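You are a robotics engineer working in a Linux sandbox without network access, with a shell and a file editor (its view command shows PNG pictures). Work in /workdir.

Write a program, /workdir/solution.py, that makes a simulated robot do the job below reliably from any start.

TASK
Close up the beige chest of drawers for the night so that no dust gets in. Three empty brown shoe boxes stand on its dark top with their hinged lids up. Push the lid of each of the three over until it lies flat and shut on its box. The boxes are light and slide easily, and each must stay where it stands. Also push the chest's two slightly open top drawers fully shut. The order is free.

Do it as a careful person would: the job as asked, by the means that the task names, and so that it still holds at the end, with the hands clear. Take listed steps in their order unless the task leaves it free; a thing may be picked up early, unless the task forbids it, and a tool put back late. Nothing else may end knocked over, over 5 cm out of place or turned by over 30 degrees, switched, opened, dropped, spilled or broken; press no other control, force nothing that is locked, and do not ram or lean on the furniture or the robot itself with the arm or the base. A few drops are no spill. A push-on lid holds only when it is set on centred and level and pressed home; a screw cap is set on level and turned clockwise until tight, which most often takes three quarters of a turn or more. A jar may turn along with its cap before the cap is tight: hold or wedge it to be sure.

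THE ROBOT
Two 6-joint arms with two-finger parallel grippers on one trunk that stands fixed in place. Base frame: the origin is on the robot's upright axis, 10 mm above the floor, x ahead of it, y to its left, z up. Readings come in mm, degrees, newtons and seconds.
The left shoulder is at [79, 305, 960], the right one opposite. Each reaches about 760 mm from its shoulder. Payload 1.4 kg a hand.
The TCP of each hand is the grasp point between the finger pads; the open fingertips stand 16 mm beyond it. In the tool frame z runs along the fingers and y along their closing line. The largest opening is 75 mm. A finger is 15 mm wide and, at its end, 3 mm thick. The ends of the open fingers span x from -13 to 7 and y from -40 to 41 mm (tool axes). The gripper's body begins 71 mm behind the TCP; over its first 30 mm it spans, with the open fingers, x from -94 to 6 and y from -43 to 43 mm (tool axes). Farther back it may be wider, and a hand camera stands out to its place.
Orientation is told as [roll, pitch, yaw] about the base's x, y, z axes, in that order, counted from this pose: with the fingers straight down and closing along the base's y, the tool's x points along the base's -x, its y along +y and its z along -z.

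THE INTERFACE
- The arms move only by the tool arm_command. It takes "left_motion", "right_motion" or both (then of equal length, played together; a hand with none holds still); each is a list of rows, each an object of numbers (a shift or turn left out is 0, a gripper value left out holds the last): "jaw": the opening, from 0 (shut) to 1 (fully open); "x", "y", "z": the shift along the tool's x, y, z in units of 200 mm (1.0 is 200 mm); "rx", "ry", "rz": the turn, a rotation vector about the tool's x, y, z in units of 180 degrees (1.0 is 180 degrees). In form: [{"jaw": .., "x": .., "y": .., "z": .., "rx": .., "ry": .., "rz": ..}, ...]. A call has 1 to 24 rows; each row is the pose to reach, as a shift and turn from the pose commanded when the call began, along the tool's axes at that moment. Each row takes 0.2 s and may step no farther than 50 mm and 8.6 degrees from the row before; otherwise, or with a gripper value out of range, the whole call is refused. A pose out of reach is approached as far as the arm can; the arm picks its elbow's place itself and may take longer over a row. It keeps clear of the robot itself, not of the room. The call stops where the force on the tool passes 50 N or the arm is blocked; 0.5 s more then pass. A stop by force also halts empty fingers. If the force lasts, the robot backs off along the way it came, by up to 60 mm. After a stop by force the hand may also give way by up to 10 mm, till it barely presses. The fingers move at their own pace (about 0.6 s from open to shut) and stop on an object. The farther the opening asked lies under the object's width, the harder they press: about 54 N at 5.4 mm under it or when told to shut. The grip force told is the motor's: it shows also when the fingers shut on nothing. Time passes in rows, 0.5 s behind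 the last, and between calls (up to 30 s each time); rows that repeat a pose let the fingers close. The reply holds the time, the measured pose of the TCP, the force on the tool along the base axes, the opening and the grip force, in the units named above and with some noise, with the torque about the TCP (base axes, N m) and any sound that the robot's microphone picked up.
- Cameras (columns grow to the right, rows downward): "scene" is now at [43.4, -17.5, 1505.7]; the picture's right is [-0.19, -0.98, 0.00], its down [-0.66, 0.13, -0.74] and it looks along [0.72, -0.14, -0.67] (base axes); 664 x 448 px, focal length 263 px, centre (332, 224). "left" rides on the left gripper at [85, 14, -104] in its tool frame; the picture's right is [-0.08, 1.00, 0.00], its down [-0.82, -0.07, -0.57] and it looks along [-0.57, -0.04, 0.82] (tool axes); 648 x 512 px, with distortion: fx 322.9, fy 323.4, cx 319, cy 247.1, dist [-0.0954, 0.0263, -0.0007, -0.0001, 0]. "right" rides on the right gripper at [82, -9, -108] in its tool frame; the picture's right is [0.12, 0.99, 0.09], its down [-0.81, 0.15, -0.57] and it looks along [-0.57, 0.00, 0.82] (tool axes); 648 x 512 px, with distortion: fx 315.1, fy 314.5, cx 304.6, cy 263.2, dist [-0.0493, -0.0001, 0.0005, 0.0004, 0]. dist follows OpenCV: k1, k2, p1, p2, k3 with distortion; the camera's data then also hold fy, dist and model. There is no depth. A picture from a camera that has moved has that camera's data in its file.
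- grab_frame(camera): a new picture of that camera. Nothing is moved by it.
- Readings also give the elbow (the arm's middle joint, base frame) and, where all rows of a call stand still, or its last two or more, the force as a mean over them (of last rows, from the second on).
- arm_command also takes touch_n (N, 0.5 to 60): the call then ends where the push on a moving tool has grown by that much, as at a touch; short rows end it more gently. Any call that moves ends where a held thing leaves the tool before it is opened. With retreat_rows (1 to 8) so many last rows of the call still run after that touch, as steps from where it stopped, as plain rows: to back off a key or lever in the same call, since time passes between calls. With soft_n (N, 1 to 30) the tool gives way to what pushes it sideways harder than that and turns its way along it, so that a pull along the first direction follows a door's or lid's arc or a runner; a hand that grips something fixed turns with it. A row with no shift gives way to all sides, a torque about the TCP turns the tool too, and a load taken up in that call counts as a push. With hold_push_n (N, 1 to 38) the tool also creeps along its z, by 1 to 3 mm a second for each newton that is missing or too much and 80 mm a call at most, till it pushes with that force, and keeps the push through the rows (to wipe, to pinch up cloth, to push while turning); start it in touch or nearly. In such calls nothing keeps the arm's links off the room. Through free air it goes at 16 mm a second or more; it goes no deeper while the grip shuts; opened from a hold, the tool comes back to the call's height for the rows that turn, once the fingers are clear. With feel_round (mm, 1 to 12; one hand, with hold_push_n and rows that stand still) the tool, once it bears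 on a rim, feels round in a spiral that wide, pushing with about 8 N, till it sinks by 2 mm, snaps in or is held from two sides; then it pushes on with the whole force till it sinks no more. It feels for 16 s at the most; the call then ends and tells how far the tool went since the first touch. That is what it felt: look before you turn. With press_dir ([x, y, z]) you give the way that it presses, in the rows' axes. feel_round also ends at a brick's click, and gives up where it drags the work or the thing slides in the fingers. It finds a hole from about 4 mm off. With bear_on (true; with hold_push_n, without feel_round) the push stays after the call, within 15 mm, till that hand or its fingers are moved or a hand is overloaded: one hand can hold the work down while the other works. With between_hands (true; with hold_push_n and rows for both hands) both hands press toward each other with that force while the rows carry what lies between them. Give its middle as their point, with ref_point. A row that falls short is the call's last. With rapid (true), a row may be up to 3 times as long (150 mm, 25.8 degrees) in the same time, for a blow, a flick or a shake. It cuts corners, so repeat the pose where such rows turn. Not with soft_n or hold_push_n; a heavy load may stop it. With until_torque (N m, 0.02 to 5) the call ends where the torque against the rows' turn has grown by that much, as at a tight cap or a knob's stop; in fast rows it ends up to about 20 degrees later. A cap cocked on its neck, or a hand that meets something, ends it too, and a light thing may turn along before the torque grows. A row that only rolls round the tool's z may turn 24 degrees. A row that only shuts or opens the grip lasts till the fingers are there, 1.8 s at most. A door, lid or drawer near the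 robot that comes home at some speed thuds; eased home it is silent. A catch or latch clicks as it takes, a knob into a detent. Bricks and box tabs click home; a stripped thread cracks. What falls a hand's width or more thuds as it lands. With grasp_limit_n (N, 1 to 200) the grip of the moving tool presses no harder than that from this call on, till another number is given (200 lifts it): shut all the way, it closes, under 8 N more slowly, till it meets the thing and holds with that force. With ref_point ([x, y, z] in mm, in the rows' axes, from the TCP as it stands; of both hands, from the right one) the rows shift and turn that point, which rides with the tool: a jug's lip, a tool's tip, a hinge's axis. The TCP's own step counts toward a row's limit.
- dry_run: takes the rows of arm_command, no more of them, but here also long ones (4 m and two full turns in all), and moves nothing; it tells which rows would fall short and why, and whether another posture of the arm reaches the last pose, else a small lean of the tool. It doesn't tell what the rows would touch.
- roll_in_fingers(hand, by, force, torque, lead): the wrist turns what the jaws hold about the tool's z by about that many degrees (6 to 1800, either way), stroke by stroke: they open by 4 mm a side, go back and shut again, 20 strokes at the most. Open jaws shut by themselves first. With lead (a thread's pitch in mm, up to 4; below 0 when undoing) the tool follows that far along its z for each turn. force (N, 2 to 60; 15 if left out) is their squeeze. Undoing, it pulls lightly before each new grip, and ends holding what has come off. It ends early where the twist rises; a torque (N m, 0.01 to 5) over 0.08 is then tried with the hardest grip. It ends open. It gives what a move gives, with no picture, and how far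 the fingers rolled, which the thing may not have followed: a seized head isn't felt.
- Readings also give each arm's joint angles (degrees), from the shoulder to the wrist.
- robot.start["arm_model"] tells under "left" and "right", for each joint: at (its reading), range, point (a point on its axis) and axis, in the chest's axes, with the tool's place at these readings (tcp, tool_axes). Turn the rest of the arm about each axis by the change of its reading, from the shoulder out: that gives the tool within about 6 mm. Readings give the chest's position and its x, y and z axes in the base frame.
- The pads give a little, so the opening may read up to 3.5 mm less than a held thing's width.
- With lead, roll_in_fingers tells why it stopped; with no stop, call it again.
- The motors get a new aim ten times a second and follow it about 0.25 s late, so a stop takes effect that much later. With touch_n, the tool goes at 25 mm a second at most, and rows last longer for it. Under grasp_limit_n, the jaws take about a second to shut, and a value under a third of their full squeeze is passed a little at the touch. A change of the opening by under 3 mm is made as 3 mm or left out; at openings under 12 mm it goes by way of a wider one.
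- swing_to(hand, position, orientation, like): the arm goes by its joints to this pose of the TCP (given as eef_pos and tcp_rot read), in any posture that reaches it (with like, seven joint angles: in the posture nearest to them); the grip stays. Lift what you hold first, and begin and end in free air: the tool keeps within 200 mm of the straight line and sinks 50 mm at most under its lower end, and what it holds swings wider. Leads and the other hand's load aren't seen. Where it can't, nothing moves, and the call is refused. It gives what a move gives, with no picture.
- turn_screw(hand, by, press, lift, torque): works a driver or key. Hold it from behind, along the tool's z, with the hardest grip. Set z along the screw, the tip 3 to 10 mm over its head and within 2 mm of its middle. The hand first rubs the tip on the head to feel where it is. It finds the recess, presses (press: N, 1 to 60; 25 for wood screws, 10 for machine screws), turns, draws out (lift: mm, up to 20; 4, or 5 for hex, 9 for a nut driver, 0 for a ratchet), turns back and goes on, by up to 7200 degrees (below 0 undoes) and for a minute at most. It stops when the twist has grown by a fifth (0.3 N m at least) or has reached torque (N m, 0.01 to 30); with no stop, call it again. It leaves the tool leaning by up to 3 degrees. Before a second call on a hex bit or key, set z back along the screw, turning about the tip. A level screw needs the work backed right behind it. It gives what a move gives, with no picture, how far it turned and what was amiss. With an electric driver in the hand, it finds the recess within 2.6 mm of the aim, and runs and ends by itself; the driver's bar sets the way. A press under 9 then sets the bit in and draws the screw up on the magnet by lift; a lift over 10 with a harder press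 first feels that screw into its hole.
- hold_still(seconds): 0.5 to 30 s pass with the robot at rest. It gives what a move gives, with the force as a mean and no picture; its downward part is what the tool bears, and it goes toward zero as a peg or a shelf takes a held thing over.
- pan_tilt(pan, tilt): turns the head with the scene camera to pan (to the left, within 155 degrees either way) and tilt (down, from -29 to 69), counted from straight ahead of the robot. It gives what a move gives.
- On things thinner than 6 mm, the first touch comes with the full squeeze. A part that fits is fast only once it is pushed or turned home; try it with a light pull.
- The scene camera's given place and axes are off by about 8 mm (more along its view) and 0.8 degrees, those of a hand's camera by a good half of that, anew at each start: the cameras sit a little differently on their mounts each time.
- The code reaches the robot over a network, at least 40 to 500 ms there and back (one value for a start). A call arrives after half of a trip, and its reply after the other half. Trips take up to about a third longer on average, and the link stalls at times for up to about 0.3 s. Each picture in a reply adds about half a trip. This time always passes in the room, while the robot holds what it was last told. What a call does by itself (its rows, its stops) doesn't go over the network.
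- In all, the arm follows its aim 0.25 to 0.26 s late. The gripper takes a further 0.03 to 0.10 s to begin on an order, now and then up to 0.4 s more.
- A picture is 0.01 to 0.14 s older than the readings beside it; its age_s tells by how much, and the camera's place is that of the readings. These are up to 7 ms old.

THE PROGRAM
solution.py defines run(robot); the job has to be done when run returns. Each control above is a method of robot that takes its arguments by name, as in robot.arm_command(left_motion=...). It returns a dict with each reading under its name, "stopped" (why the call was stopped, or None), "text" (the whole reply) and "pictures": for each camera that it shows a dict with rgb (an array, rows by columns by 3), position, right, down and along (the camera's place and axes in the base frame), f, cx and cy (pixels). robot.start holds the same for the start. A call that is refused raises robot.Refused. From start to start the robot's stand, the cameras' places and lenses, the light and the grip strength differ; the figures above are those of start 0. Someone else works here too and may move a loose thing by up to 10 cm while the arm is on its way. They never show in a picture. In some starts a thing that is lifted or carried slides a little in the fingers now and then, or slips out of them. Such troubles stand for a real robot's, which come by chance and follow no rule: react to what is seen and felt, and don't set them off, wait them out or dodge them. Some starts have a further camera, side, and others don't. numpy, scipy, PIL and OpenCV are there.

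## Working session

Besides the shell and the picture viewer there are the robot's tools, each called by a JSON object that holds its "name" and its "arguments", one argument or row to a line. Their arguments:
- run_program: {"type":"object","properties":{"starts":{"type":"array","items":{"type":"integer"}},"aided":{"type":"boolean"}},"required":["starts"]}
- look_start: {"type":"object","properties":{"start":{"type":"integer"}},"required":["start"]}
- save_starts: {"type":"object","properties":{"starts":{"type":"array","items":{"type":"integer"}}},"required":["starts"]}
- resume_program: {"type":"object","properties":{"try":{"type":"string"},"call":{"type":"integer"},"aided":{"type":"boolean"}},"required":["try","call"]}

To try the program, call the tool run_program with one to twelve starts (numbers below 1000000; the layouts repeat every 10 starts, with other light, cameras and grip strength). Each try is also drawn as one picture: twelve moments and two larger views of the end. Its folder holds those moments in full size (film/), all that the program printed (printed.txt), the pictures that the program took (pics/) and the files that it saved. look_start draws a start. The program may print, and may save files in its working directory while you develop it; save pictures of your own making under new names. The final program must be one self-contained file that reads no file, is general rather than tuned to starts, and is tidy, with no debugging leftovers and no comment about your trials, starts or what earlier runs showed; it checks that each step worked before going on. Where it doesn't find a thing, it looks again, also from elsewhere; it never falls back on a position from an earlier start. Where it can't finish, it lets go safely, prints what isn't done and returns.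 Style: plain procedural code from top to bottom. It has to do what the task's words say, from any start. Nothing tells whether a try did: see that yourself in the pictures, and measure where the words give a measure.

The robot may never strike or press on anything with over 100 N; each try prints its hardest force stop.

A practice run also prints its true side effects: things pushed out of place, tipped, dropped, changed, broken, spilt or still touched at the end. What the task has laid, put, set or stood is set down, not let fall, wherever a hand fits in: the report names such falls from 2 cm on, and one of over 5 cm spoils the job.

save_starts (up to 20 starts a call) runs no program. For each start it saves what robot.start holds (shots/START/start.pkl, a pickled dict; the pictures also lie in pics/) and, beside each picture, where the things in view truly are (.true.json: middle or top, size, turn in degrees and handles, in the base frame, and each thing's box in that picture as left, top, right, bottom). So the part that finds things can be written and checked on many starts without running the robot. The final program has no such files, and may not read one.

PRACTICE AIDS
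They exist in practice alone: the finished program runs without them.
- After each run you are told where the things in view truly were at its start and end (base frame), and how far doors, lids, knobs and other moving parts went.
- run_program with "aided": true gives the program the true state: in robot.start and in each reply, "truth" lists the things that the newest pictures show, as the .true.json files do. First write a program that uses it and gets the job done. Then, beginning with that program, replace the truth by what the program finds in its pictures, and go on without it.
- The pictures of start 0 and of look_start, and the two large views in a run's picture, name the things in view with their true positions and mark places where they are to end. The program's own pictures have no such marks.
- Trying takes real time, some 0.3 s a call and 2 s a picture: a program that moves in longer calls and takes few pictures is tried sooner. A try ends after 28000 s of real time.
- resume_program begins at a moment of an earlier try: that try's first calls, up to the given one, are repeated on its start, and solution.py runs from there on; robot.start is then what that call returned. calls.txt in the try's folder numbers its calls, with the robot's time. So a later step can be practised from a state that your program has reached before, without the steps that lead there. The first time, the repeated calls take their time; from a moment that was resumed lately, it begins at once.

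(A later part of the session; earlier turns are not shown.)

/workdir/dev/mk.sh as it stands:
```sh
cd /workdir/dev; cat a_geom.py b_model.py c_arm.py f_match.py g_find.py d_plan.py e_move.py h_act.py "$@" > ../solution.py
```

```bash
cd /workdir; cat dev/a_geom.py dev/b_model.py dev/c_arm.py
```

```text
import copy
import itertools

import cv2
import numpy as np
from scipy.spatial.transform import Rotation

# ---------------------------------------------------------------- geometry

UP = np.array([0.0, 0.0, 1.0])


def turn(axis, degrees):
    """Rotation matrices about base axis 0, 1 or 2, one for each angle given."""
    angle = np.radians(degrees)
    i, j = (axis + 1) % 3, (axis + 2) % 3
    m = np.zeros(np.shape(angle) + (3, 3))
    m[..., axis, axis] = 1
    m[..., i, i] = m[..., j, j] = np.cos(angle)
    m[..., j, i] = np.sin(angle)
    m[..., i, j] = -np.sin(angle)
    return m


def unit(v):
    return v / np.maximum(np.linalg.norm(v, axis=-1, keepdims=True), 1e-9)


def block(origin, axes, low, high):
    """A cuboid as (middle, axes, half sizes), from two of its corners in the given frame."""
    low, high = np.asarray(low, float), np.asarray(high, float)
    return origin + axes @ (low + high) / 2, axes, np.abs(high - low) / 2


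def distance_to(solid, points):
    """Signed distance of points from a cuboid."""
    middle, axes, half = solid
    over = np.abs((points - middle) @ axes) - half
    outside = np.maximum(over, 0)
    deepest = np.maximum(np.maximum(over[..., 0], over[..., 1]), over[..., 2])
    return np.sqrt(np.einsum("...i,...i", outside, outside)) + np.minimum(deepest, 0)


# ---------------------------------------------------------------- the chest and the boxes
#
# The scene is a dict. "chest" holds x, y (on its front, between the two open drawers), yaw and the
# workplace's scale. "drawers" holds how far each of the two stands out, from the left. Each of "boxes"
# holds x, y, yaw, lid angle, height, size factor and the side that its lid falls to (1 left, -1 right).
# The measures below are proportions: all are multiplied by the scale that the camera finds.

X, Y, YAW = 0, 1, 2
SCALE = 3
ANGLE, HEIGHT, SIZE, FALLS = 3, 4, 5, 6

FLOOR = -10.0
CHEST_HEIGHT, CHEST_DEPTH, CHEST_LEFT, CHEST_RIGHT, TOP_SHEET = 1000.0, 950.0, 507.0, -996.0, 5.0
DRAWER_WIDTH, DRAWER_HEIGHT, DRAWER_TOP, DRAWER_BOARD, DRAWER_GAP = 488.0, 222.7, -30.0, 18.5, 2.0
HANDLE_LEVEL, HANDLE_OUT, HANDLE_HALF = -131.0, 29.0, 64.0
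BOX_LENGTH, BOX_WIDTH, HINGE_RISE, CARD = 300.0, 201.0, 2.0, 2.5
LID_WIDTH, LID_INSET, FLAP, FLAP_INSET = 205.0, -1.5, 51.0, 1.0


def chest_frame(chest):
    """Origin on the top's front edge; x into the chest, y to the left."""
    top = FLOOR + CHEST_HEIGHT * chest[..., SCALE]
    return np.stack([chest[..., X], chest[..., Y], top], -1), turn(2, chest[..., YAW])


def box_frames(chest, box):
    """The hinge's near end, the box's axes (along, across, up), the lid's (along, out, its back) and the scale."""
    size = chest[SCALE] * box[..., SIZE]
    axes = turn(2, box[..., YAW])
    axes[..., 1] *= box[..., FALLS, None]
    level = chest_frame(chest)[0][2] + (box[..., HEIGHT] + HINGE_RISE) * size
    middle = np.stack([box[..., X], box[..., Y], level], -1)
    hinge = middle - axes @ [BOX_LENGTH / 2, BOX_WIDTH / 2, 0] * size[..., None]
    return hinge, axes, axes @ turn(0, box[..., ANGLE]), size


def with_angle(box, angle):
    box = box.copy()
    box[ANGLE] = angle
    return box


def box_solids(chest, box):
    """Body, lid and flap."""
    hinge, axes, lid, size = box_frames(chest, box)
    corners = size * np.array([[[BI, BW0, -box[HEIGHT] - HINGE_RISE], [BOX_LENGTH-BI, BW1, -RIM]],
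                               [[LID_INSET, 0, LB-CARD], [BOX_LENGTH-LID_INSET, LID_WIDTH, LB]],
                               [[FLAP_INSET, LID_WIDTH - FC, -FLAP], [BOX_LENGTH - FLAP_INSET, LID_WIDTH, 0]]])
    return [block(hinge, frame, *pair) for frame, pair in zip((axes, lid, lid), corners)]
BI,BW0,BW1,RIM,LB,FC=0.,0.,201.,2.5,0.3,1.5


def drawer_middle(index):
    return DRAWER_WIDTH * (0.5 - index)


def drawer_solids(chest, index, out):
    """A top drawer that stands out so far, and its handle."""
    origin, axes = chest_frame(chest)
    s = chest[SCALE]
    front = origin + axes @ [-out, drawer_middle(index) * s, 0]
    return [block(front, axes, np.array([0, -DRAWER_WIDTH / 2, DRAWER_TOP - DRAWER_HEIGHT]) * s,
                  np.array([400, DRAWER_WIDTH / 2, DRAWER_TOP]) * s),
            block(front, axes, np.array([-HANDLE_OUT - 6, -HANDLE_HALF - 6, HANDLE_LEVEL - 6]) * s,
                  np.array([0, HANDLE_HALF + 6, HANDLE_LEVEL + 6]) * s)]


def chest_solid(chest):
    return block(*chest_frame(chest), np.array([0, CHEST_RIGHT, -CHEST_HEIGHT]) * chest[SCALE],
                 np.array([CHEST_DEPTH, CHEST_LEFT, 0]) * chest[SCALE])


def clutter_solids(scene):
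    """The room over the top beside and behind the boxes, where other things may stand."""
    origin, axes = chest_frame(scene["chest"])
    s = scene["chest"][SCALE]
    across = [(np.r_[box[:2], 0] - origin) @ axes[:, 1] for box in scene["boxes"]]
    beside = min(across, default=CHEST_LEFT + 200) - BOX_WIDTH / 2 * s - 45
    return [block(origin, axes, [20, CHEST_RIGHT * s, 0], [CHEST_DEPTH * s, beside, 290 * s]),
            block(origin, axes, [390 * s, CHEST_RIGHT * s, 0], [CHEST_DEPTH * s, CHEST_LEFT * s, 290 * s])]


def scene_solids(scene, boxes=True, without_drawer=None):
    chest = scene["chest"]
    solids = [chest_solid(chest)] + clutter_solids(scene)
    for index, out in enumerate([*scene["drawers"], 0]):
        if index != without_drawer:
            solids += drawer_solids(chest, index, out)
    if boxes:
        solids += [solid for box in scene["boxes"] for solid in box_solids(chest, box)]
    return solids


# ---------------------------------------------------------------- the arms

SIDE = {"left": 1, "right": -1}
FINGERS_DOWN = np.diag([-1.0, 1.0, -1.0])
FINGERS_AHEAD = turn(1, 90.0)
UPPER_ARM = 264.0
FOREARM = np.array([245.0, 0.0, 60.0])
WRIST_LINK = 74.0
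WRIST_TO_TCP = np.array([44.0, 0.0, 166.3])
JOINT_LOW = np.array([-140.0, -88.0, 2.0, -88.0, -88.0, -118.0])
JOINT_HIGH = np.array([140.0, 118.0, 175.0, 88.0, 88.0, 118.0])
STRAIGHTEST_ELBOW = 30.0
TIP = np.array([-3.0, 0.0, 10.0])
TIP_RADIUS = 7.0

# Balls (x, y, z, radius in the tool frame) that cover the shut fingers, and the hand with its camera.
FINGER_BALLS = np.array([[*TIP, TIP_RADIUS], [-6, 0, -8, 10], [-10, 0, -28, 15], [-28, 0, -32, 12],
                         [-16, 0, -52, 23], [-45, 0, -56, 22]])
HAND_BALLS = np.array([[-72, 0, -72, 22], [-18, 24, -88, 28], [-18, -24, -88, 28], [-70, 24, -88, 28],
                       [-70, -24, -88, 28], [-44, 0, -125, 34], [-80, 0, -115, 24], [-44, 0, -166, 38],
                       [15, 0, -125, 15], [50, 0, -122, 17], [93, 0, -118, 26]])
TOOL_BALLS = np.vstack([FINGER_BALLS, HAND_BALLS])
BALL_RADII = np.r_[TOOL_BALLS[:, 3], 44, 44, 38, 38, 38, 48, 38, 38, 38]
FINGERS = slice(0, len(FINGER_BALLS))
TOOL = slice(0, len(TOOL_BALLS))
BEHIND_FINGERS = slice(len(FINGER_BALLS), None)
TRUNK = [block(np.zeros(3), np.eye(3), [-70, -410, 850], [152, 410, 893]),
         block(np.zeros(3), np.eye(3), [-70, -28, 890], [-12, 28, 1500]),
         block(np.zeros(3), np.eye(3), [-130, -110, 1440], [70, 110, 1620])]


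def shoulder_axis(hand):
    return np.array([60.0, 300.0 * SIDE[hand], 960.0])


def rest_joints(hand):
    """The arm turned out to its side, clear of the work and of the head camera's view."""
    return np.array([88.0 * SIDE[hand], -10.0, 105.0, 70.0, 0.0, 0.0])


def forward(hand, q):
    """TCP, tool axes and the middles of the arm's balls, for joint angles q (..., 6)."""
    q = np.moveaxis(np.asarray(q, float), -1, 0)
    axes = turn(2, q[0])
    shoulder = shoulder_axis(hand) + axes[..., 0] * 20
    axes = axes @ turn(1, q[1])
    elbow = shoulder + axes[..., 2] * UPPER_ARM
    axes = axes @ turn(1, q[2] - 90)
    forearm = [elbow + axes @ [x, 0, 55] for x in (180, 115, 50)]
    bend = elbow + axes @ FOREARM
    axes = axes @ turn(1, q[3])
    wrist = bend + axes[..., 0] * WRIST_LINK
    links = [wrist + axes[..., 2] * 55, bend, *forearm]
    links += [shoulder + (elbow - shoulder) * t for t in (1, 0.75, 0.5, 0.25)]
    axes = axes @ turn(2, q[4]) @ turn(0, q[5]) @ FINGERS_AHEAD
    tcp = wrist + axes @ WRIST_TO_TCP
    tool = tcp[..., None, :] + TOOL_BALLS[:, :3] @ np.swapaxes(axes, -1, -2)
    return tcp, axes, np.concatenate([tool, np.stack(links, -2)], -2)


def inverse(hand, tcp, axes):
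    """Elbow-up joint angles for TCP poses. A pose out of reach gives a straight elbow."""
    wrist = tcp - axes @ WRIST_TO_TCP - shoulder_axis(hand)
    swing = np.arctan2(wrist[..., 1], wrist[..., 0])
    m = turn(2, -np.degrees(swing)) @ axes @ FINGERS_AHEAD.T
    pitch = np.arctan2(-m[..., 2, 0], m[..., 0, 0])
    out = np.hypot(wrist[..., 0], wrist[..., 1]) - 20 - WRIST_LINK * np.cos(pitch)
    high = wrist[..., 2] + WRIST_LINK * np.sin(pitch)
    a, b, c = UPPER_ARM, np.linalg.norm(FOREARM), np.hypot(out, high)
    lift = np.arctan2(out, high) - np.arccos(np.clip((a * a + c * c - b * b) / (2 * a * c), -1, 1))
    elbow = np.arccos(np.clip((c * c - a * a - b * b) / (2 * a * b), -1, 1)) + np.arctan2(FOREARM[2], FOREARM[0])
    return np.degrees(np.stack([swing, lift, elbow, pitch - lift - elbow + np.pi / 2,
                                np.arcsin(np.clip(m[..., 1, 0], -1, 1)),
                                np.arctan2(-m[..., 1, 2], m[..., 1, 1])], -1))


def joint_room(q):
    """Degrees left to the nearest joint end, to a stretched elbow or to the wrist lying over the shoulder."""
    lift, fore, pitch = np.radians([q[..., 1], q[..., 1] + q[..., 2] - 90, q[..., 1:4].sum(-1) - 90])
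    wrist_out = (20 + UPPER_ARM * np.sin(lift) + FOREARM[0] * np.cos(fore) + FOREARM[2] * np.sin(fore)
                 + WRIST_LINK * np.cos(pitch))
    ends = np.minimum(q - JOINT_LOW, JOINT_HIGH - q).min(-1)
    return np.minimum(ends, np.minimum(q[..., 2] - STRAIGHTEST_ELBOW, (wrist_out - 70) / 4))


def room_to(solids, balls, part=slice(None)):
    """The least gap between that part of the arm and any of the solids."""
    room = np.full(balls.shape[:-2], 1000.0)
    for solid in solids:
        room = np.minimum(room, (distance_to(solid, balls[..., part, :]) - BALL_RADII[part]).min(-1))
    return room


def room_to_self(hand, balls):
    """The least gap to the robot's own body and to the space behind its back."""
    foot = block(shoulder_axis(hand), np.eye(3), [-42, -42, -70], [48, 42, 35])
    apart = np.linalg.norm(balls[..., TOOL, None, :] - balls[..., None, -3:, :], axis=-1)
    upper_arm = (apart - BALL_RADII[TOOL, None] - BALL_RADII[-3:]).min((-1, -2))
    behind = (balls[..., 0] - BALL_RADII).min(-1) + 215
    return np.min([room_to(TRUNK, balls, slice(0, -1)), room_to([foot], balls, TOOL), upper_arm, behind], 0)


def joint_line(a, b, step):
    count = int(np.abs(b - a).max() / step) + 1
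    return a + (b - a) * np.linspace(0, 1, count + 1)[:, None]


def plan_way(hand, start, goal, solids):
    """Joint waypoints from start to goal that keep clear of the solids, or None."""
    def room(q):
        balls = forward(hand, q)[2]
        return np.min([room_to(solids, balls), room_to_self(hand, balls) + 20, joint_room(q) * 10], 0)

    start_room, goal_room = room(start), room(goal)

    def free(a, b):
        q = joint_line(a, b, 2.0)
        wanted = np.minimum(start_room - 3 + 0.5 * np.abs(q - start).max(-1),
                            goal_room - 3 + 0.5 * np.abs(q - goal).max(-1))
        return (room(q) >= np.minimum(wanted, 40)).all()

    if free(start, goal):
        return [start, goal]
    random = np.random.default_rng(0)
    nodes = start + (goal - start) * random.random((3000, 1))
    nodes += random.normal(size=nodes.shape) * random.uniform(5, 45, (3000, 1))
    nodes = nodes[room(nodes) > 40][:500]
    nodes = nodes[np.argsort(np.linalg.norm(nodes - start, axis=1) + np.linalg.norm(nodes - goal, axis=1))]
    from_start, to_goal = [], []
    for node in nodes:
        first, last = free(start, node), free(node, goal)
        if first and last:
            return [start, node, goal]
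        if first or last:
            (from_start if first else to_goal).append(node)
    for a in from_start[:30]:
        for b in to_goal[:30]:
            if free(a, b):
                return [start, a, b, goal]
    return None


# Hand attitudes that a stroke may use: yaw, downward pitch and roll from fingers straight ahead.
ATTITUDES = np.stack(np.meshgrid(np.arange(-70.0, 71, 10), np.arange(-20.0, 61, 8), np.arange(-100.0, 101, 20),
                                 indexing="ij"), -1)
ATTITUDE_AXES = turn(2, ATTITUDES[..., 0]) @ turn(1, ATTITUDES[..., 1]) @ turn(0, ATTITUDES[..., 2]) @ FINGERS_AHEAD


def shortfall(value, wanted, least):
    """0 where value is as large as wanted, 1 at the least allowed, infinite below that."""
    return np.where(value < least, np.inf, (np.maximum(wanted - value, 0) / (wanted - least)) ** 2)


def attitude_costs(hand, station):
    """How poorly each attitude suits one station of a stroke.

    A station holds the fingertip's place (tip), solids to keep well clear of (avoid), solids that only
    the fingers may come close to (near) and, for a firm push, its direction (push).
    """
    q = inverse(hand, station["tip"] - ATTITUDE_AXES @ TIP, ATTITUDE_AXES)
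    cost = shortfall(joint_room(q), 25, 5)
    ok = np.isfinite(cost)
    _, axes, balls = forward(hand, q[ok])
    tip_room = min(room_to(station["near"], station["tip"][None], slice(0, 1)), 4)
    more = (shortfall(room_to_self(hand, balls), 35, 10)
            + shortfall(room_to(station["avoid"], balls), 40, 10)
            + 2 * shortfall(room_to(station["near"], balls, BEHIND_FINGERS), 30, 8)
            + shortfall(room_to(station["near"], balls, slice(1, FINGERS.stop)) - tip_room, 0, -12))
    if "push" in station:
        lever = np.cross(station["tip"] - balls[:, len(TOOL_BALLS) + 1], station["push"])
        more += (np.linalg.norm(lever, axis=-1) / 150) ** 2
    cost[ok] += more
    return cost + 0.05 * (ATTITUDES[..., 2] / 100) ** 2


def plan_stroke(hand, stations):
    """The best run of attitudes along the stations, as (cost, TCP poses); the cost is infinite if none fits."""
    grid = ATTITUDES.shape[:3]
    shifts = np.array(list(np.ndindex(3, 3, 3))) - 1
    total, came_from = attitude_costs(hand, stations[0]), []
    for station in stations[1:]:
        if not np.isfinite(total).any():
            break
        padded = np.pad(total, 1, constant_values=np.inf)
        options = np.array([padded[tuple(slice(1 + d, 1 + d + n) for d, n in zip(shift, grid))]
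                            + np.abs(shift) @ [0.15, 0.1, 0.3] for shift in shifts])
        came_from.append(options.argmin(0))
        total = options.min(0) + attitude_costs(hand, station)
    if not np.isfinite(total).any():
        return np.inf, None
    cells = [np.unravel_index(total.argmin(), grid)]
    for choice in reversed(came_from):
        cells.insert(0, tuple(cells[0] + shifts[choice[cells[0]]]))
    return total.min(), [(s["tip"] - ATTITUDE_AXES[c] @ TIP, ATTITUDE_AXES[c]) for s, c in zip(stations, cells)]


JOINT_STIFFNESS = np.array([80.0, 80.0, 80.0, 12.0, 12.0, 10.0])


def pressing(hand, pose, force):
    """The pose to command so that the soft arm, with its fingertip held up at `pose`, presses with this force."""
    q = inverse(hand, *pose)
    tcp, axes, _ = forward(hand, q + np.vstack([np.zeros(6), 0.01 * np.eye(6)]))
    tip = tcp + axes @ TIP
    torque = (tip[1:] - tip[0]) @ force / np.radians(0.01) / 1000
    return forward(hand, q + np.degrees(torque / JOINT_STIFFNESS))[:2]
```

```bash
cd /workdir; cat dev/f_match.py dev/g_find.py
```

```text
# ---------------------------------------------------------------- matching outlines to pictures
#
# An outline is an array of straight lines (..., line, end, xyz) with one kind for each line:
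# the first five kinds lie on edges in the picture, the others across patches of a colour.
# A border has its light or brown side on its left.

EDGE, DARK_LINE, LIGHT_LINE, LIGHT_BORDER, BROWN_BORDER, BEIGE, DARK, BROWN, NOT_BROWN = range(9)
DIRECTIONS = 12


def make_view(picture):
    """A picture's camera and colours, and for each pixel the distance to edges of each direction and to each colour."""
    red, green, blue = np.moveaxis(np.log(cv2.GaussianBlur(picture["rgb"].astype(np.float32), (0, 0), 0.7) + 60), -1, 0)
    light = (red + green + blue) / 3
    colours = np.dstack([light, cv2.GaussianBlur(np.dstack([2 * (red - green), green - blue]), (0, 0), 0.8)])
    smooth = cv2.GaussianBlur(colours, (0, 0), 0.7)
    dx, dy = [(1000 * cv2.Sobel(smooth, cv2.CV_32F, *order)).astype(np.int16) for order in ((1, 0), (0, 1))]
    edges = cv2.Canny(dx, dy, 80, 160, L2gradient=True) > 0
    doubled = ((dx + 1j * dy) ** 2).sum(-1)
    doubled = np.angle(cv2.GaussianBlur(doubled.real, (0, 0), 1) + 1j * cv2.GaussianBlur(doubled.imag, (0, 0), 1))
    masks = [edges & (np.cos(doubled - 2 * np.pi * k / DIRECTIONS) < -0.87) for k in range(DIRECTIONS)]
    pale = smooth[light >= np.percentile(light, 70)]
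    brightness, redness, yellowness = np.moveaxis(smooth - [np.median(pale[:, 0]), *np.percentile(pale[:, 1:], 25, 0)], -1, 0)
    brown = (redness > 0.14) & (yellowness > -0.06)
    masks += [(brightness > -0.3) & (yellowness > -0.1) & ~brown, brightness < -0.35, brown, ~brown]
    distances = [cv2.distanceTransform((~mask).astype(np.uint8), cv2.DIST_L2, 3) for mask in masks]
    return {"place": np.array(picture["position"], float),
            "axes": np.array([picture["right"], picture["down"], picture["along"]], float).T,
            "focal": np.array([picture["f"], picture.get("fy", picture["f"])]),
            "centre": np.array([picture["cx"], picture["cy"]]),
            "dist": picture.get("dist"),
            "colours": np.dstack([colours, np.clip(redness / 0.26, 0, 1)]).astype(np.float32),
            "distances": np.array(distances)}


def shifted(view, error):
    """The view with its camera moved by error[:3] (mm) and turned by error[3:] (degrees, base axes)."""
    twist = Rotation.from_rotvec(error[..., 3:], degrees=True).as_matrix()
    return {**view, "place": view["place"] + error[..., :3], "axes": twist @ view["axes"]}


def project(view, points):
    """Pixels of points (..., point, xyz)."""
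    rays = (points - view["place"][..., None, :]) @ view["axes"]
    flat = rays[..., :2] / np.maximum(rays[..., 2:], 1)
    if view["dist"] is not None:
        k1, k2, p1, p2, k3 = view["dist"]
        r2 = np.minimum((flat ** 2).sum(-1, keepdims=True), 3)
        flat = flat * (1 + r2 * (k1 + r2 * (k2 + r2 * k3)) + 2 * flat @ [[p2], [p1]]) + r2 * [p2, p1]
    return flat * view["focal"] + view["centre"]


def in_picture(view, pixels):
    height, width = view["colours"].shape[:2]
    return (np.abs(pixels[..., 0] - width / 2) < width / 2 - 3) & (np.abs(pixels[..., 1] - height / 2) < height / 2 - 3)


def in_sight(view, points, solids):
    """Which points lie in the picture and behind none of the solids."""
    seen = in_picture(view, project(view, points))
    starts = points + 5 * unit(view["place"] - points)
    for middle, axes, half in solids:
        way = (view["place"] - starts) @ axes + 1e-9
        cuts = [(sign * np.maximum(half - 1.5, 0.1) - (starts - middle) @ axes) / way for sign in (-1, 1)]
        seen &= np.maximum(np.minimum(*cuts).max(-1), 0) > np.minimum(np.maximum(*cuts).min(-1), 1)
    return seen


def layers(run, kinds):
    """Which of a view's distance maps belongs to each line, from its run in the picture and its kind."""
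    direction = np.rint(np.arctan2(run[..., 1], run[..., 0]) / np.pi * DIRECTIONS).astype(int) % DIRECTIONS
    return np.where(kinds < BEIGE, direction, DIRECTIONS + kinds - BEIGE)


def misfit(view, lines, kinds, reach):
    """How far outlines are from what the picture shows: 0 if right on it, 1 if `reach` pixels off or more."""
    first, last = [project(view, lines[..., end, :]).astype(np.float32) for end in (0, 1)]
    layer, costs = layers(last - first, kinds), []
    for share in (0.1, 0.3, 0.5, 0.7, 0.9):
        pixels = first + share * (last - first)
        inside = in_picture(view, pixels)
        column, row = np.moveaxis(np.rint(pixels * inside[..., None]).astype(int), -1, 0)
        costs.append(np.where(inside, np.minimum(view["distances"][layer, row, column] / reach, 1), 0.7).mean(-1))
    return np.mean(costs, 0)


def search(cost, low, high, count, reach):
    """Ten parameter sets between low and high with a low cost(parameters, reach), by ever narrower random draws."""
    random = np.random.default_rng(0)
    low, high = np.array(low, float), np.array(high, float)
    tries = random.uniform(low, high, (count, len(low)))
    best = tries[np.argsort(np.hstack([cost(part, reach) for part in np.split(tries, count // 1000)]))[:count // 200]]
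    step = 0.4 * (high - low) / count ** (1 / np.count_nonzero(high - low))
    for narrow in np.geomspace(1, 0.2, 12):
        tries = np.clip(best + step * narrow * random.normal(size=(24, *best.shape)), low, high)
        tries[0] = best
        costs = cost(tries.reshape(-1, len(low)), reach * narrow).reshape(tries.shape[:2])
        best = tries[costs.argmin(0), np.arange(len(best))][np.argsort(costs.min(0))[:max(len(best) * 3 // 4, 10)]]
    return best[:10]


def colours_at(view, pixels):
    return cv2.remap(view["colours"], pixels.astype(np.float32), None, cv2.INTER_CUBIC, borderMode=cv2.BORDER_REPLICATE)


def nearest_edges(view, pixels, normals, kinds, reach):
    """How far along its normal the best edge of its kind lies from each pixel, and how distinct that is (0 to 1)."""
    steps = np.arange(-reach - 3, reach + 3.1, 0.25)
    across = pixels[:, None] + steps[:, None] * normals[:, None]
    beside = normals[:, None, ::-1] * [1, -1]
    profile = np.mean([colours_at(view, across + k * beside) for k in range(-2, 3)], 0)
    change = profile[:, 16:-8] - profile[:, 8:-16]
    contrast = np.linalg.norm(change[..., :3], axis=-1)
    sides = np.array([profile[:, :-24, 0], profile[:, 24:, 0]]) - profile[:, 12:-12, 0]
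    response = np.choose(kinds[:, None], [contrast, 2 * sides.min(0), -2 * sides.max(0), change[..., 0] / 2,
                                          3 * contrast * change[..., 3]])
    peaks = (response[:, 1:-1] >= response[:, :-2]) & (response[:, 1:-1] > response[:, 2:])
    strength = peaks * np.tanh(np.maximum(response[:, 1:-1] - 0.02, 0) / 0.1)
    steps = steps[13:-13]
    best = (strength * np.exp(-0.7 * (steps / reach) ** 2)).argmax(1)
    return steps[best], strength[np.arange(len(best)), best]


def samples(view, lines, solids):
    """Spots in sight, a few pixels apart, on the lines: their lines' numbers, the weights of its ends and its run."""
    run = project(view, lines[:, 1]) - project(view, lines[:, 0])
    counts = np.clip(np.linalg.norm(run, axis=-1) / 4, 2, 60).astype(int)
    which = np.repeat(np.arange(len(lines)), counts)
    share = np.hstack([(np.arange(count) + 0.5) / count for count in counts])
    weights = np.stack([1 - share, share], -1)[..., None]
    seen = in_sight(view, (lines[which] * weights).sum(1), solids)
    return which[seen], weights[seen], run[which[seen]]


def refine(model, guess, spread, reach, expected=None):
    """Adjust parameters, known within `spread` of the expected or guessed ones, till the outline lies on the edges.

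    model(parameters) gives a view, lines, their kinds and the solids that may hide them.
    """
    values, spread = np.array(guess, float), np.array(spread, float)
    expected = values if expected is None else expected
    for window in np.geomspace(reach, 2, 6).round():
        view, lines, kinds, solids = model(values)
        on_edges = kinds < BEIGE
        which, weights, run = samples(view, lines[on_edges], solids)
        if len(which) < 10:
            break
        nearby = map(model, np.vstack([values, values + 0.01 * np.diag(spread)]))
        pixels, *nudged = [project(v, (ends[on_edges][which] * weights).sum(1)) for v, ends, _, _ in nearby]
        normals = unit(run[:, ::-1] * [1, -1])
        slopes = ((nudged - pixels) * normals).sum(-1) / 0.01
        offsets, strength = nearest_edges(view, pixels, normals, kinds[on_edges][which], window)
        step = np.zeros(len(values))
        for _ in range(6):
            weighted = slopes * strength / (1 + ((offsets - step @ slopes) / (0.5 * window)) ** 2) ** 2
            step = np.linalg.solve(weighted @ slopes.T + np.eye(len(step)),
                                   weighted @ offsets - (values - expected) / np.maximum(spread, 1e-9))
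        values = values + step * spread
    return values


def evidence(view, lines, kinds, solids):
    """How much in the picture speaks for an outline, less what speaks against it, and the share that is borne out."""
    which, weights, run = samples(view, lines, solids)
    column, row = np.rint(project(view, (lines[which] * weights).sum(1))).astype(int).T
    borne_out = view["distances"][layers(run, kinds[which]), row, column] < 2.5
    cells = np.unique((row // 5 * 1000 + column // 5)[borne_out & (kinds[which] < BEIGE)])
    return len(cells) - np.count_nonzero(~borne_out), np.count_nonzero(borne_out) / max(len(which), 60)


# ---------------------------------------------------------------- finding the chest and the boxes

BOX_COUNT = 3
AJAR = 28.0
WELL_SEEN = 0.8


def outline(rows):
    """Lines and kinds from rows of a kind and the corners that its lines join."""
    lines = [(kind, pair) for kind, *corners in rows for pair in zip(corners, corners[1:])]
    return np.array([pair for _, pair in lines], float), np.array([kind for kind, _ in lines])


def handle_row(column, row):
    y, z = drawer_middle(column), HANDLE_LEVEL - row * DRAWER_HEIGHT
    return LIGHT_LINE, (-HANDLE_OUT, y - HANDLE_HALF + 12, z), (-HANDLE_OUT, y + HANDLE_HALF - 12, z)


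def carcass_outline():
    low, lowest = DRAWER_TOP - DRAWER_HEIGHT, DRAWER_TOP - 4 * DRAWER_HEIGHT
    return outline([(LIGHT_BORDER, *[(0, y, -TOP_SHEET) for y in np.linspace(CHEST_RIGHT, CHEST_LEFT, 5)]),
                    *[(EDGE, (0, y, -TOP_SHEET), (0, y, low), (0, y, lowest)) for y in (CHEST_LEFT, CHEST_RIGHT)],
                    *[(DARK_LINE, (0, y, low), (0, y, lowest)) for y in (0, -DRAWER_WIDTH)],
                    *[handle_row(column, row) for column in range(3) for row in range(1, 4)], handle_row(2, 0),
                    (DARK, (8, CHEST_LEFT, 0), (8, -DRAWER_WIDTH, 0), (60, CHEST_RIGHT, 0)),
                    (BEIGE, (0, CHEST_LEFT, -15), (0, 0, -15), (0, CHEST_RIGHT, -15))])


def drawer_outline(index, ajar):
    left, right = drawer_middle(index) + np.array([1, -1]) * (DRAWER_WIDTH / 2 - DRAWER_GAP)
    rows = [handle_row(index, 0), (BEIGE, (0, left, -70), (0, right, -70))]
    if ajar:
        rows += [(kind, *[(DRAWER_BOARD + behind, y, DRAWER_TOP) for y in np.linspace(right, left, 3)])
                 for kind, behind in ((LIGHT_BORDER, 0), (DARK, 8))]
    if ajar and index == 0:
        rows += [(EDGE, (0, left, DRAWER_TOP), (0, left, DRAWER_TOP - DRAWER_HEIGHT))]
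    if index == 1:
        rows += [(DARK_LINE, (0, 0, DRAWER_TOP), (0, 0, DRAWER_TOP - DRAWER_HEIGHT))]
    return outline(rows)


def placed(lines, origin, axes, scale):
    points = lines.reshape(*lines.shape[:-3], -1, 3) @ np.swapaxes(axes * scale[..., None, None], -1, -2)
    return points.reshape(*points.shape[:-2], -1, 2, 3) + origin[..., None, None, :]


def chest_lines(chest, drawers, ajar):
    origin, axes = chest_frame(chest)
    parts = [carcass_outline()] + [drawer_outline(index, ajar[index]) for index in range(2)]
    origins = [origin] + [origin - axes[..., 0] * drawers[..., index, None] for index in range(2)]
    lines = [placed(part[0], at, axes, chest[..., SCALE]) for part, at in zip(parts, origins)]
    return np.concatenate(lines, -3), np.hstack([part[1] for part in parts])


def box_lines(chest, box):
    hinge, axes, lid, size = box_frames(chest, box)
    a, b, w, r, f = 0, BOX_LENGTH, BOX_WIDTH, LID_WIDTH, -FLAP
    corners = [(a, 0), (a, w), (b, w), (b, 0), (a, 0)]
    body = outline([(EDGE, *[(*corner, -1) for corner in corners]),
                    (EDGE, *[(*corner, 0) for corner in corners[:4]]),
                    *[(EDGE, (*corner, -1), (*corner, 0)) for corner in corners[:4]],
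                    (BROWN, (a, 15, -0.85), (a, 15, -0.1), (a, w - 15, -0.1), (a, w - 15, -0.85)),
                    (BROWN, (a, w - 15, 0), (b - 15, w - 15, 0), (b - 15, 0, 0)),
                    (NOT_BROWN, (-12, 0, -1), (-12, w, -1))])
    a, b = LID_INSET, BOX_LENGTH - LID_INSET
    top = outline([(EDGE, (a, 0, 0), (a, r, 0), (b, r, 0), (b, 0, 0)), (DARK_LINE, (a, 0, -1), (b, 0, -1)),
                   (EDGE, (a, r, 0), (FLAP_INSET, r, f + 8)), (EDGE, (b, r, 0), (BOX_LENGTH - FLAP_INSET, r, f + 8)),
                   (EDGE, (a + 15, r, f), (b - 15, r, f)),
                   (BROWN, (15, 0, 0), (15, r, 0), (b, r / 2, 0)), (BROWN, (a, r, f / 2), (b, r, f / 2))])
    stretch = np.where([False, False, True], box[..., HEIGHT, None, None], 1)
    lines = [placed(body[0], hinge - HINGE_RISE * UP, axes * stretch, size), placed(top[0], hinge, lid, size)]
    return np.concatenate(lines, -3), np.r_[body[1], top[1]]


def borders(view, solids):
    """The cuboids' edges. Those that bound a cuboid as the camera sees it run anticlockwise and are brown borders."""
    lines, kinds = [], []
    for middle, axes, half in solids:
        eye = (view["place"] - middle) @ axes
        for k, a, b in itertools.product(range(3), (-1, 1), (-1, 1)):
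            i, j = (k + 1) % 3, (k + 2) % 3
            first, second = a * eye[i] > half[i], b * eye[j] > half[j]
            centre = middle + a * half[i] * axes[:, i] + b * half[j] * axes[:, j]
            run = np.cross(a * axes[:, i], b * axes[:, j]) * half[k] * (1 if first else -1)
            lines.append([centre - run, centre + run])
            kinds.append(BROWN if first == second else BROWN_BORDER)
    return np.array(lines), np.array(kinds)


def hiding_solids(scene):
    chest = scene["chest"]
    return ([drawer_solids(chest, index, out)[0] for index, out in enumerate(scene["drawers"])]
            + [solid for box in scene["boxes"] for solid in box_solids(chest, box)] + TRUNK[:1])


def levelled(view, tilt):
    return shifted(view, np.r_[0, 0, 0, tilt, 0])


def fit_chest(view, scene):
    """Measure the chest, its drawers and the camera's tilt finely. Returns the share of the outline borne out."""
    ajar, solids = scene["drawers"] > AJAR, hiding_solids(scene)

    def model(p):
        return levelled(view, p[6:]), *chest_lines(p[:4], p[4:6], ajar), solids

    values = refine(model, [*scene["chest"], *scene["drawers"], 0, 0], [50, 50, 5, 0.05, 30, 30, 0.5, 0.5], 8)
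    scene.update(chest=values[:4], drawers=values[4:6], tilt=values[6:])
    return evidence(*model(values))[1]


def find_drawers(view, scene):
    """Set roughly how far each drawer stands out: by the dark gap behind its front, or else by its white handle."""
    origin, axes = chest_frame(scene["chest"])

    def light(index, outs, behind, level, half_length):
        strip = np.linspace([behind, -half_length, level], [behind, half_length, level], 30)
        strip = origin + scene["chest"][SCALE] * (strip + [0, drawer_middle(index), 0]) @ axes.T
        return np.median(colours_at(view, project(view, strip - outs[:, None, None] * axes[:, 0]))[..., 0], 1)

    for index in range(2):
        outs = np.arange(AJAR, 200.0)
        rail = light(index, np.zeros(1), 0, DRAWER_TOP / 2, 180)
        gap = light(index, outs, DRAWER_BOARD, DRAWER_TOP, 180) < rail - 0.3
        if gap[0]:
            scene["drawers"][index] = outs[gap.argmin()]
        else:
            scene["drawers"][index] = light(index, np.arange(AJAR + 8.0), -HANDLE_OUT, HANDLE_LEVEL, 45).argmax()


def find_chest(view):
    """A scene with the chest alone, or None if the picture does not show it."""
    def cost(p, reach):
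        return misfit(view, *chest_lines(p[:, :4], p[:, [4, 4]], [True, True]), reach)

    best = search(cost, [260, -550, -22, 0.9, 30], [680, 550, 22, 1.1, 100], 100000, 20)[0]
    scene = {"chest": best[:4], "drawers": best[[4, 4]], "boxes": []}
    return scene if fit_chest(view, scene) > WELL_SEEN else None


def without_box(scene, index):
    return {**scene, "boxes": scene["boxes"][:index] + scene["boxes"][index + 1:]}


def fit_box(view, chest, guesses, solids, spread=(15, 15, 4, 6, 0, 0, 0)):
    """Of the guesses, each measured finely, the box with the most evidence, and the share of it that is borne out."""
    def model(box):
        return view, *box_lines(chest, box), solids + box_solids(chest, box)

    fits = [refine(model, guess, spread, 5) for guess in guesses]
    DEV[:] = [(b, *evidence(*model(b))) for b in fits]
    best = max(fits, key=lambda box: evidence(*model(box)))
    return best, evidence(*model(best))[1]
DEV=[]


def likely_boxes(view, scene, low, high, count):
    """Boxes within these limits that suit the picture, stand on the top and are clear of the scene's boxes."""
    origin, axes = chest_frame(scene["chest"])

    def cost(boxes, reach):
        overhangs = (boxes[:, :2] - origin[:2]) @ axes[:2, 0] < 40
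        taken = sum(np.linalg.norm(boxes[:, :2] - other[:2], axis=-1) < 0.85 * BOX_WIDTH for other in scene["boxes"])
        return misfit(view, *box_lines(scene["chest"], boxes), reach) + taken + overhangs

    return list(search(cost, low, high, count, 14))


def find_boxes(view, scene):
    """Fill the scene with the open boxes on the chest, from left to right. False unless all are clearly seen."""
    chest, spread = scene["chest"], (15, 15, 4, 6, 6, 0.01, 0)
    low = [chest[X] + 40, chest[Y] - 600, chest[YAW] - 25, 50, 104, 1]
    high = [chest[X] + 320, chest[Y] + 450, chest[YAW] + 25, 125, 128, 1]
    scene["boxes"] = []
    for _ in range(BOX_COUNT):
        guesses = [box for falls in (1, -1) for box in likely_boxes(view, scene, [*low, falls], [*high, falls], 60000)]
        scene["boxes"].append(fit_box(view, chest, guesses, hiding_solids(scene), spread)[0])
    fits = [fit_box(view, chest, [box], hiding_solids(without_box(scene, index)), spread)
            for index, box in enumerate(scene["boxes"])]
    scene["boxes"] = sorted((box for box, _ in fits), key=lambda box: -box[Y])
    scene["dev"] = [m for _, m in fits]
    return all(matched > WELL_SEEN for _, matched in fits)


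def find_box_again(view, scene, index):
    """Measure a box's place and lid anew; it may have been moved. False if it is not clearly seen."""
    chest, box, rest = scene["chest"], scene["boxes"][index], without_box(scene, index)
    play = np.array([110, 110, 20, 0, 0, 0, 0])
    guesses = [box, with_angle(box, 0)]
    for low, high in ((0, 45), (45, 125)):
        guesses += likely_boxes(view, rest, with_angle(box - play, low), with_angle(box + play, high), 12000)[:5]
    found, matched = fit_box(view, chest, guesses, hiding_solids(rest))
    if matched > WELL_SEEN:
        scene["boxes"][index] = found
    return matched > WELL_SEEN


def find_boxes_again(view, scene):
    return all([find_box_again(view, scene, index) for index in range(BOX_COUNT)])


def locate_camera(view, chest, box, spread):
    """A hand camera's view set right by a box that it shows from close by, or None if the box is not there."""
    solids = box_solids(chest, box)
    lines, kinds = box_lines(chest, box)
    seen = in_sight(view, lines.mean(1), solids)
    if np.count_nonzero(seen) < 4:
        return None

    def model(error):
        return shifted(view, error), *borders(shifted(view, error), solids), solids

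    spread = np.array(spread)
    guesses = search(lambda errors, reach: misfit(shifted(view, errors), lines[seen], kinds[seen], reach),
                     -3 * spread, 3 * spread, 30000, 10 + spread[0])
    views = [shifted(view, refine(model, guess, spread, 10, np.zeros(6))) for guess in guesses]
    best = max(views, key=lambda tried: evidence(tried, lines, kinds, solids))
    DEV[:] = evidence(best, lines, kinds, solids)
    return best if evidence(best, lines, kinds, solids)[1] > WELL_SEEN else None
```

```bash
cd /workdir; cat dev/d_plan.py dev/e_move.py dev/truthw.py dev/z_log.py
```

```text
# ---------------------------------------------------------------- planning the pushes
#
# A hinge can be stiffer than the light box's hold on the top, so a push from one side would slide the box.
# Instead the lid's edge is taken loosely between the fingers, as in a fork, and pushed over by rolling the
# hand round the hinge. Once the lid is low, a fingertip presses it shut from above.

FORK_RADIUS, FORK_DEPTH, FORK_CLEAR, FORK_END = 110.0, 45.0, -35.0, 24.0
FORK_MIDDLE = np.array([-16.0, 0.0, 16.0 - FORK_DEPTH])
FORK_BREADTH = 40.0


def fork_pose(chest, box, depth, slant, lead=0.0, radius=FORK_RADIUS, behind=0.0):
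    """The hand with its fingers in the lid's plane and `depth` past its near edge.

    The fingers point towards the hinge by `slant`, and the hand is rolled ahead of the lid by `lead`.
    """
    hinge, _, lid, _ = box_frames(chest, box)
    along, outward, _ = (lid @ turn(0, -lead) @ turn(2, -slant)).T
    tool = np.stack([-outward, np.cross(outward, along), along], 1)
    return hinge + lid @ [depth - FORK_DEPTH, radius, behind - CARD / 2] - tool @ FORK_MIDDLE, tool


def poses_cost(hand, poses, solids):
    """How cramped the worst of these poses is; infinite if one is not feasible."""
    q = inverse(hand, *map(np.array, zip(*poses)))
    balls = forward(hand, q)[2]
    return np.max(shortfall(joint_room(q), 25, 3) + shortfall(room_to_self(hand, balls), 35, 8)
                  + shortfall(room_to(solids, balls, BEHIND_FINGERS), 25, 3))


def plan_fork(scene, index):
    """The feasible ways to tip a lid over, best first: hand, a pose from which its camera sees the box, slant."""
    chest, box = scene["chest"], scene["boxes"][index]
    others, everything = scene_solids(without_box(scene, index)), scene_solids(scene)
    steps = [(box[ANGLE], FORK_CLEAR, 0), (box[ANGLE], FORK_DEPTH, 0), (FORK_END, FORK_CLEAR, 0)]
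    steps += [(angle, FORK_DEPTH, 8) for angle in np.linspace(box[ANGLE], FORK_END, 5)]
    plans = []
    for hand, slant in itertools.product(SIDE, (0, 10, -10, 20, -20)):
        poses = [fork_pose(chest, with_angle(box, angle), depth, slant, lead) for angle, depth, lead in steps]
        cost = poses_cost(hand, poses, others) + abs(slant) / 100
        for view_slant, depth, radius in itertools.product((20, 30, 10, 0, -10), (-65, -45), (80, 110)):
            viewpoint = fork_pose(chest, box, depth, view_slant, radius=radius)
            poor_view = abs(view_slant - 20) / 50 + (radius - 80) / 200 + (depth + 65) / 200
            plans.append((cost + poses_cost(hand, [viewpoint], everything) + poor_view, hand, viewpoint, slant))
            DEVP[id(viewpoint)] = (round(cost, 2), round(plans[-1][0], 2), view_slant, depth, radius)
    return [plan[1:] for plan in sorted(plans, key=lambda plan: plan[0]) if np.isfinite(plan[0])]
DEVP={}


def press_stations(scene, index, depth):
    """The fingertip's way straight down on a low lid, `depth` from its near end."""
    chest, box = scene["chest"], scene["boxes"][index]
    hinge, axes, _, size = box_frames(chest, box)
    others = [solid for other in without_box(scene, index)["boxes"] for solid in box_solids(chest, other)]
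    across, start = 0.76 * LID_WIDTH * size, max(box[ANGLE], 0)
    return [{"tip": hinge + axes @ [depth, across, across * np.tan(np.radians(angle)) + TIP_RADIUS + above],
             "avoid": scene_solids(scene, boxes=False), "near": others + box_solids(chest, with_angle(box, angle))}
            for angle, above in ((start, 45), (start, 1), (start / 2, 1), (0, 1))]


def drawer_stations(scene, index, aside):
    """The fingertip's way to push a drawer shut, above its handle and so far aside from its middle."""
    chest, out = scene["chest"], scene["drawers"][index]
    origin, axes = chest_frame(chest)
    spot = origin + axes @ [0, drawer_middle(index) + aside, -80] * chest[SCALE]
    body, *avoid = scene_solids(scene, without_drawer=index)
    return [{"tip": spot - axes[:, 0] * (ahead + TIP_RADIUS), "avoid": avoid, "push": axes[:, 0],
             "near": [body] + drawer_solids(chest, index, min(ahead, out))} for ahead in (out + 35, out, out / 2, 0)]


# ---------------------------------------------------------------- moving
#
# `rig` holds the robot and its newest reply ("reading"), and for each hand the pose last commanded ("aim"),
# the fingers' opening ("gap") and how far its joints were seen to lie from their commands ("error").

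def read_pose(reading, hand):
    axes = Rotation.from_euler("xyz", reading[hand + "_tcp_rot"], degrees=True).as_matrix() @ FINGERS_DOWN
    return np.array(reading[hand + "_eef_pos"], float), axes


def true_pose(rig, hand, command):
    return forward(hand, inverse(hand, *command) + rig["error"][hand])[:2]


def command_for(rig, hand, pose):
    return forward(hand, inverse(hand, *pose) - rig["error"][hand])[:2]


def pose_line(a, b, step):
    """Poses from a (left out) to b, at most `step` mm and a few degrees apart."""
    twist = Rotation.from_matrix(a[1].T @ b[1]).as_rotvec()
    count = int(max(np.linalg.norm(b[0] - a[0]) / step, np.degrees(np.linalg.norm(twist)) / 7)) + 1
    return [(a[0] + (b[0] - a[0]) * t, a[1] @ Rotation.from_rotvec(twist * t).as_matrix())
            for t in np.arange(1, count + 1) / count]


def move(rig, hand, poses, step=40, gap=None):
    """Lead the hand through the poses, `step` mm a row, while its fingers go to `gap`. False if it was stopped."""
    path = [rig["aim"][hand]]
    for pose in poses:
        path += pose_line(path[-1], command_for(rig, hand, pose), step)
    gaps = np.linspace(rig["gap"][hand], rig["gap"][hand] if gap is None else gap, len(path))
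    for first in range(1, len(path), 24):
        place, axes = rig["aim"][hand]
        part = list(zip(path, gaps))[first:first + 24]
        rows = [np.r_[(p - place) @ axes / 200, Rotation.from_matrix(axes.T @ r).as_rotvec() / np.pi, g / 75]
                for (p, r), g in part]
        rows = [dict(zip(("x", "y", "z", "rx", "ry", "rz", "jaw"), row.tolist())) for row in rows]
        rig["reading"] = rig["robot"].arm_command(**{hand + "_motion": rows})
        rig["aim"][hand], rig["gap"][hand] = part[-1]
        if rig["reading"]["stopped"]:
            rig["aim"][hand] = read_pose(rig["reading"], hand)
            return False
    return True


def find_way(rig, hand, goal, solids):
    """Poses that lead round the solids to the joint angles `goal`, or None."""
    way = plan_way(hand, inverse(hand, *rig["aim"][hand]) + rig["error"][hand], goal, solids)
    if way is None:
        return None
    tcp, axes, _ = forward(hand, np.vstack([joint_line(a, b, 5.0)[1:] for a, b in zip(way, way[1:])]))
    return list(zip(tcp, axes))


def travel(rig, hand, way):
    """Follow a way through free air. False if the hand did not arrive."""
    return move(rig, hand, way) and np.linalg.norm(read_pose(rig["reading"], hand)[0] - rig["aim"][hand][0]) < 30


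def park(rig, solids):
    """Bring both arms to rest at the sides, with shut fingers. False if one did not get there."""
    for hand in SIDE:
        rest = forward(hand, rest_joints(hand))[:2]
        if np.linalg.norm(true_pose(rig, hand, rig["aim"][hand])[0] - rest[0]) < 20:
            continue
        ways = (find_way(rig, hand, rest_joints(hand), solids) for _ in range(2))
        if not any(way and travel(rig, hand, way) for way in ways):
            return False
        move(rig, hand, [rest], gap=0)
        # Rows count from the robot's own last command: one absolute pose makes sure that "aim" is the same.
        place, axes = rig["aim"][hand]
        angles = Rotation.from_matrix(axes @ FINGERS_DOWN).as_euler("xyz", degrees=True)
        try:
            rig["reading"] = rig["robot"].swing_to(hand=hand, position=place.tolist(), orientation=angles.tolist())
        except rig["robot"].Refused:
            rig["aim"][hand] = read_pose(rig["reading"], hand)
    return True


def true_world(T):
    """world; w['floor'] must be put in FLOOR for exact heights"""
    d=[[t for t in T if n+' column first' in t['name']][0] for n in ('first','second')]
    h1,h2=[np.array(x['handles'][0]) for x in d]
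    u=-unit(np.array(d[0]['axis']))
    for _ in range(2):
        v=unit(h1-h2+np.array(d[0]['centre'])-d[1]['centre']+2*u*(d[0]['now']-d[1]['now']));u=np.array([v[1],-v[0],0])
    s=d[0]['shut_open'][1]/420
    o=(h1+h2)/2+u*((d[0]['now']+d[1]['now'])/2+HANDLE_OUT*s)
    L=[[t for t in T if n in t['name']][0] for n in ('five','six','seven')]
    top=np.mean([L[0]['pivot'][2]-110*s,L[2]['pivot'][2]-126*s])
    w={'chest':np.array([o[0],o[1],np.degrees(np.arctan2(u[1],u[0])),s]),'floor':top-1000*s,'drawers':np.array([x['now'] for x in d]),'boxes':[]}
    for l,sg,H in zip(L,(1,1,-1),(110-HINGE_RISE,110-HINGE_RISE,126-HINGE_RISE)):
        a=unit(np.array(l['axis']))*sg
        c=np.array(l['pivot'])+np.cross(UP,a)*sg*BOX_WIDTH/2*s
        w['boxes'].append(np.array([c[0],c[1],np.degrees(np.arctan2(a[1],a[0])),l['now'],H,1.0,sg]))
    return w

# ======== development logging (never part of the final file)
import pickle
np.set_printoptions(precision=1,suppress=True,linewidth=200)
LOG=[];TT={};ST={'tag':'first'};OUT=[]
def say(*a): OUT.append(' '.join(str(x) for x in a))
def upd(r):
    t=r.get('truth') or [];t=t['things'] if isinstance(t,dict) else t
    for x in t: TT[x['name']]=x
def tw():
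    try: return true_world(list(TT.values()))
    except Exception: return None
def tstate():
    w=tw()
    if w is None or 'job' not in ST: return ''
    k,i=ST['job'];w0=ST.setdefault('w0',w)
    if k=='shut_drawer': return f"out {w['drawers'][i]:.1f}"
    h0,A,_,_=box_frames(w0['chest'],w0['boxes'][i]);h=box_frames(w0['chest'],w['boxes'][i])[0]
    return f"near {((h-h0)@A)[:2]} yaw {w['boxes'][i][2]-w0['boxes'][i][2]:.1f} lid {w['boxes'][i][3]:.1f}"
class Spy:
    def __init__(s,r): s.r=r;s.start=r.start;s.Refused=r.Refused;upd(r.start)
    def __getattr__(s,n):
        def f(**k):
            r=getattr(s.r,n)(**k);upd(r);rig=ST.get('rig')
            if n=='grab_frame':
                LOG.append({'tag':ST['tag'],'job':ST.get('job'),'cam':k['camera'],'pic':r['pictures'][k['camera']],'truth':list(TT.values()),'reading':{a:v for a,v in rig['reading'].items() if a not in('pictures','truth')},'aim':dict(rig['aim']),'error':dict(rig['error']),'args':copy.deepcopy(ST.get('args'))})
            elif r.get('stopped') or r.get('heard'): say('   !',n,r.get('stopped'),r.get('heard'))
            return r
        return f
def wrap(name,pre=None,post=None):
    f=globals()[name]
    def g(*a,**k):
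        if pre: pre(*a,**k)
        r=f(*a,**k)
        if post: post(r,*a,**k)
        return r
    globals()[name]=g
wrap('park',lambda rig,s:ST.update(rig=rig,quiet=True),lambda r,*a:(ST.update(quiet=False),r or say('PARK FAILED')))
for _n in('shut_drawer','press_lid','tip_lid'): wrap(_n,lambda rig,sc,i,at,n=_n:(ST.update(job=(n,i)),say(n,i,at,'t',round(rig['reading']['clock']),tstate())),lambda r,rig,sc,i,at,n=_n:say('=',n,i,ST.get('hand'),tstate()))
def _mv(r,rig,h,poses,*a,**k):
    if ST.get('quiet'): return
    ST['hand']=h;rd=rig['reading']
    say('   mv',tstate(),'gap',rd[h+'_finger_gap'],'F',np.array(rd[h+'_contact_force']),'lag',read_pose(rd,h)[0]-rig['aim'][h][0],inverse(h,*read_pose(rd,h))-inverse(h,*rig['aim'][h]))
wrap('move',None,_mv)
def _lk(r,rig,sc,find):
    w=tw()
    say(' look',None if r is None else (r['drawers'],np.array(r['boxes'])[:,3]),'true',w and (w['drawers'],np.array(w['boxes'])[:,3]))
wrap('look',lambda rig,sc,find:ST.update(tag='aimed' if find is find_boxes else 'look',args=sc),_lk)
def _wb(r,rig,sc,i,h,g):
    if r is None: return say('  watch None',max(x[1:] for x in DEV))
    h0,A,_,_=box_frames(sc['chest'],sc['boxes'][i])
    say('  watch',((box_frames(sc['chest'],r)[0]-h0)@A)[:2],np.array([r[2]-sc['boxes'][i][2],r[3]]),np.array(max(x[1:] for x in DEV))*[1,100],'| true',tstate())
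wrap('watch_box',lambda rig,*a:ST.update(tag='watch',args=a),_wb)
wrap('sight_hand',lambda rig,*a:ST.update(tag='sight',args=a,p0=true_pose(rig,a[2],rig['aim'][a[2]])),lambda r,rig,c,b,h,s:say('  sight',r,np.array(DEV)*[1,100],'err',rig['error'][h],'moved',true_pose(rig,h,rig['aim'][h])[0]-ST['p0'][0]))
_run=run
def run(robot):
    try: _run(Spy(robot))
    finally:
        pickle.dump(LOG,open('log.pkl','wb'));open('trace.txt','w').write('\n'.join(OUT)+'\n')
        w=tw()
        if w and 'w0' in ST: print('END',w['drawers'],np.array(w['boxes'])[:,3],'moved',np.linalg.norm((np.array(w['boxes'])-ST['w0']['boxes'])[:,:2],axis=1))
```

```bash
cd /workdir; sh dev/mk.sh truthw.py z_log.py; python -c "import ast;ast.parse(open('solution.py').read())"; ls runs | tail -5
```

```text
010_start15
010_start4
010_start6
010_start7
010_start9
```

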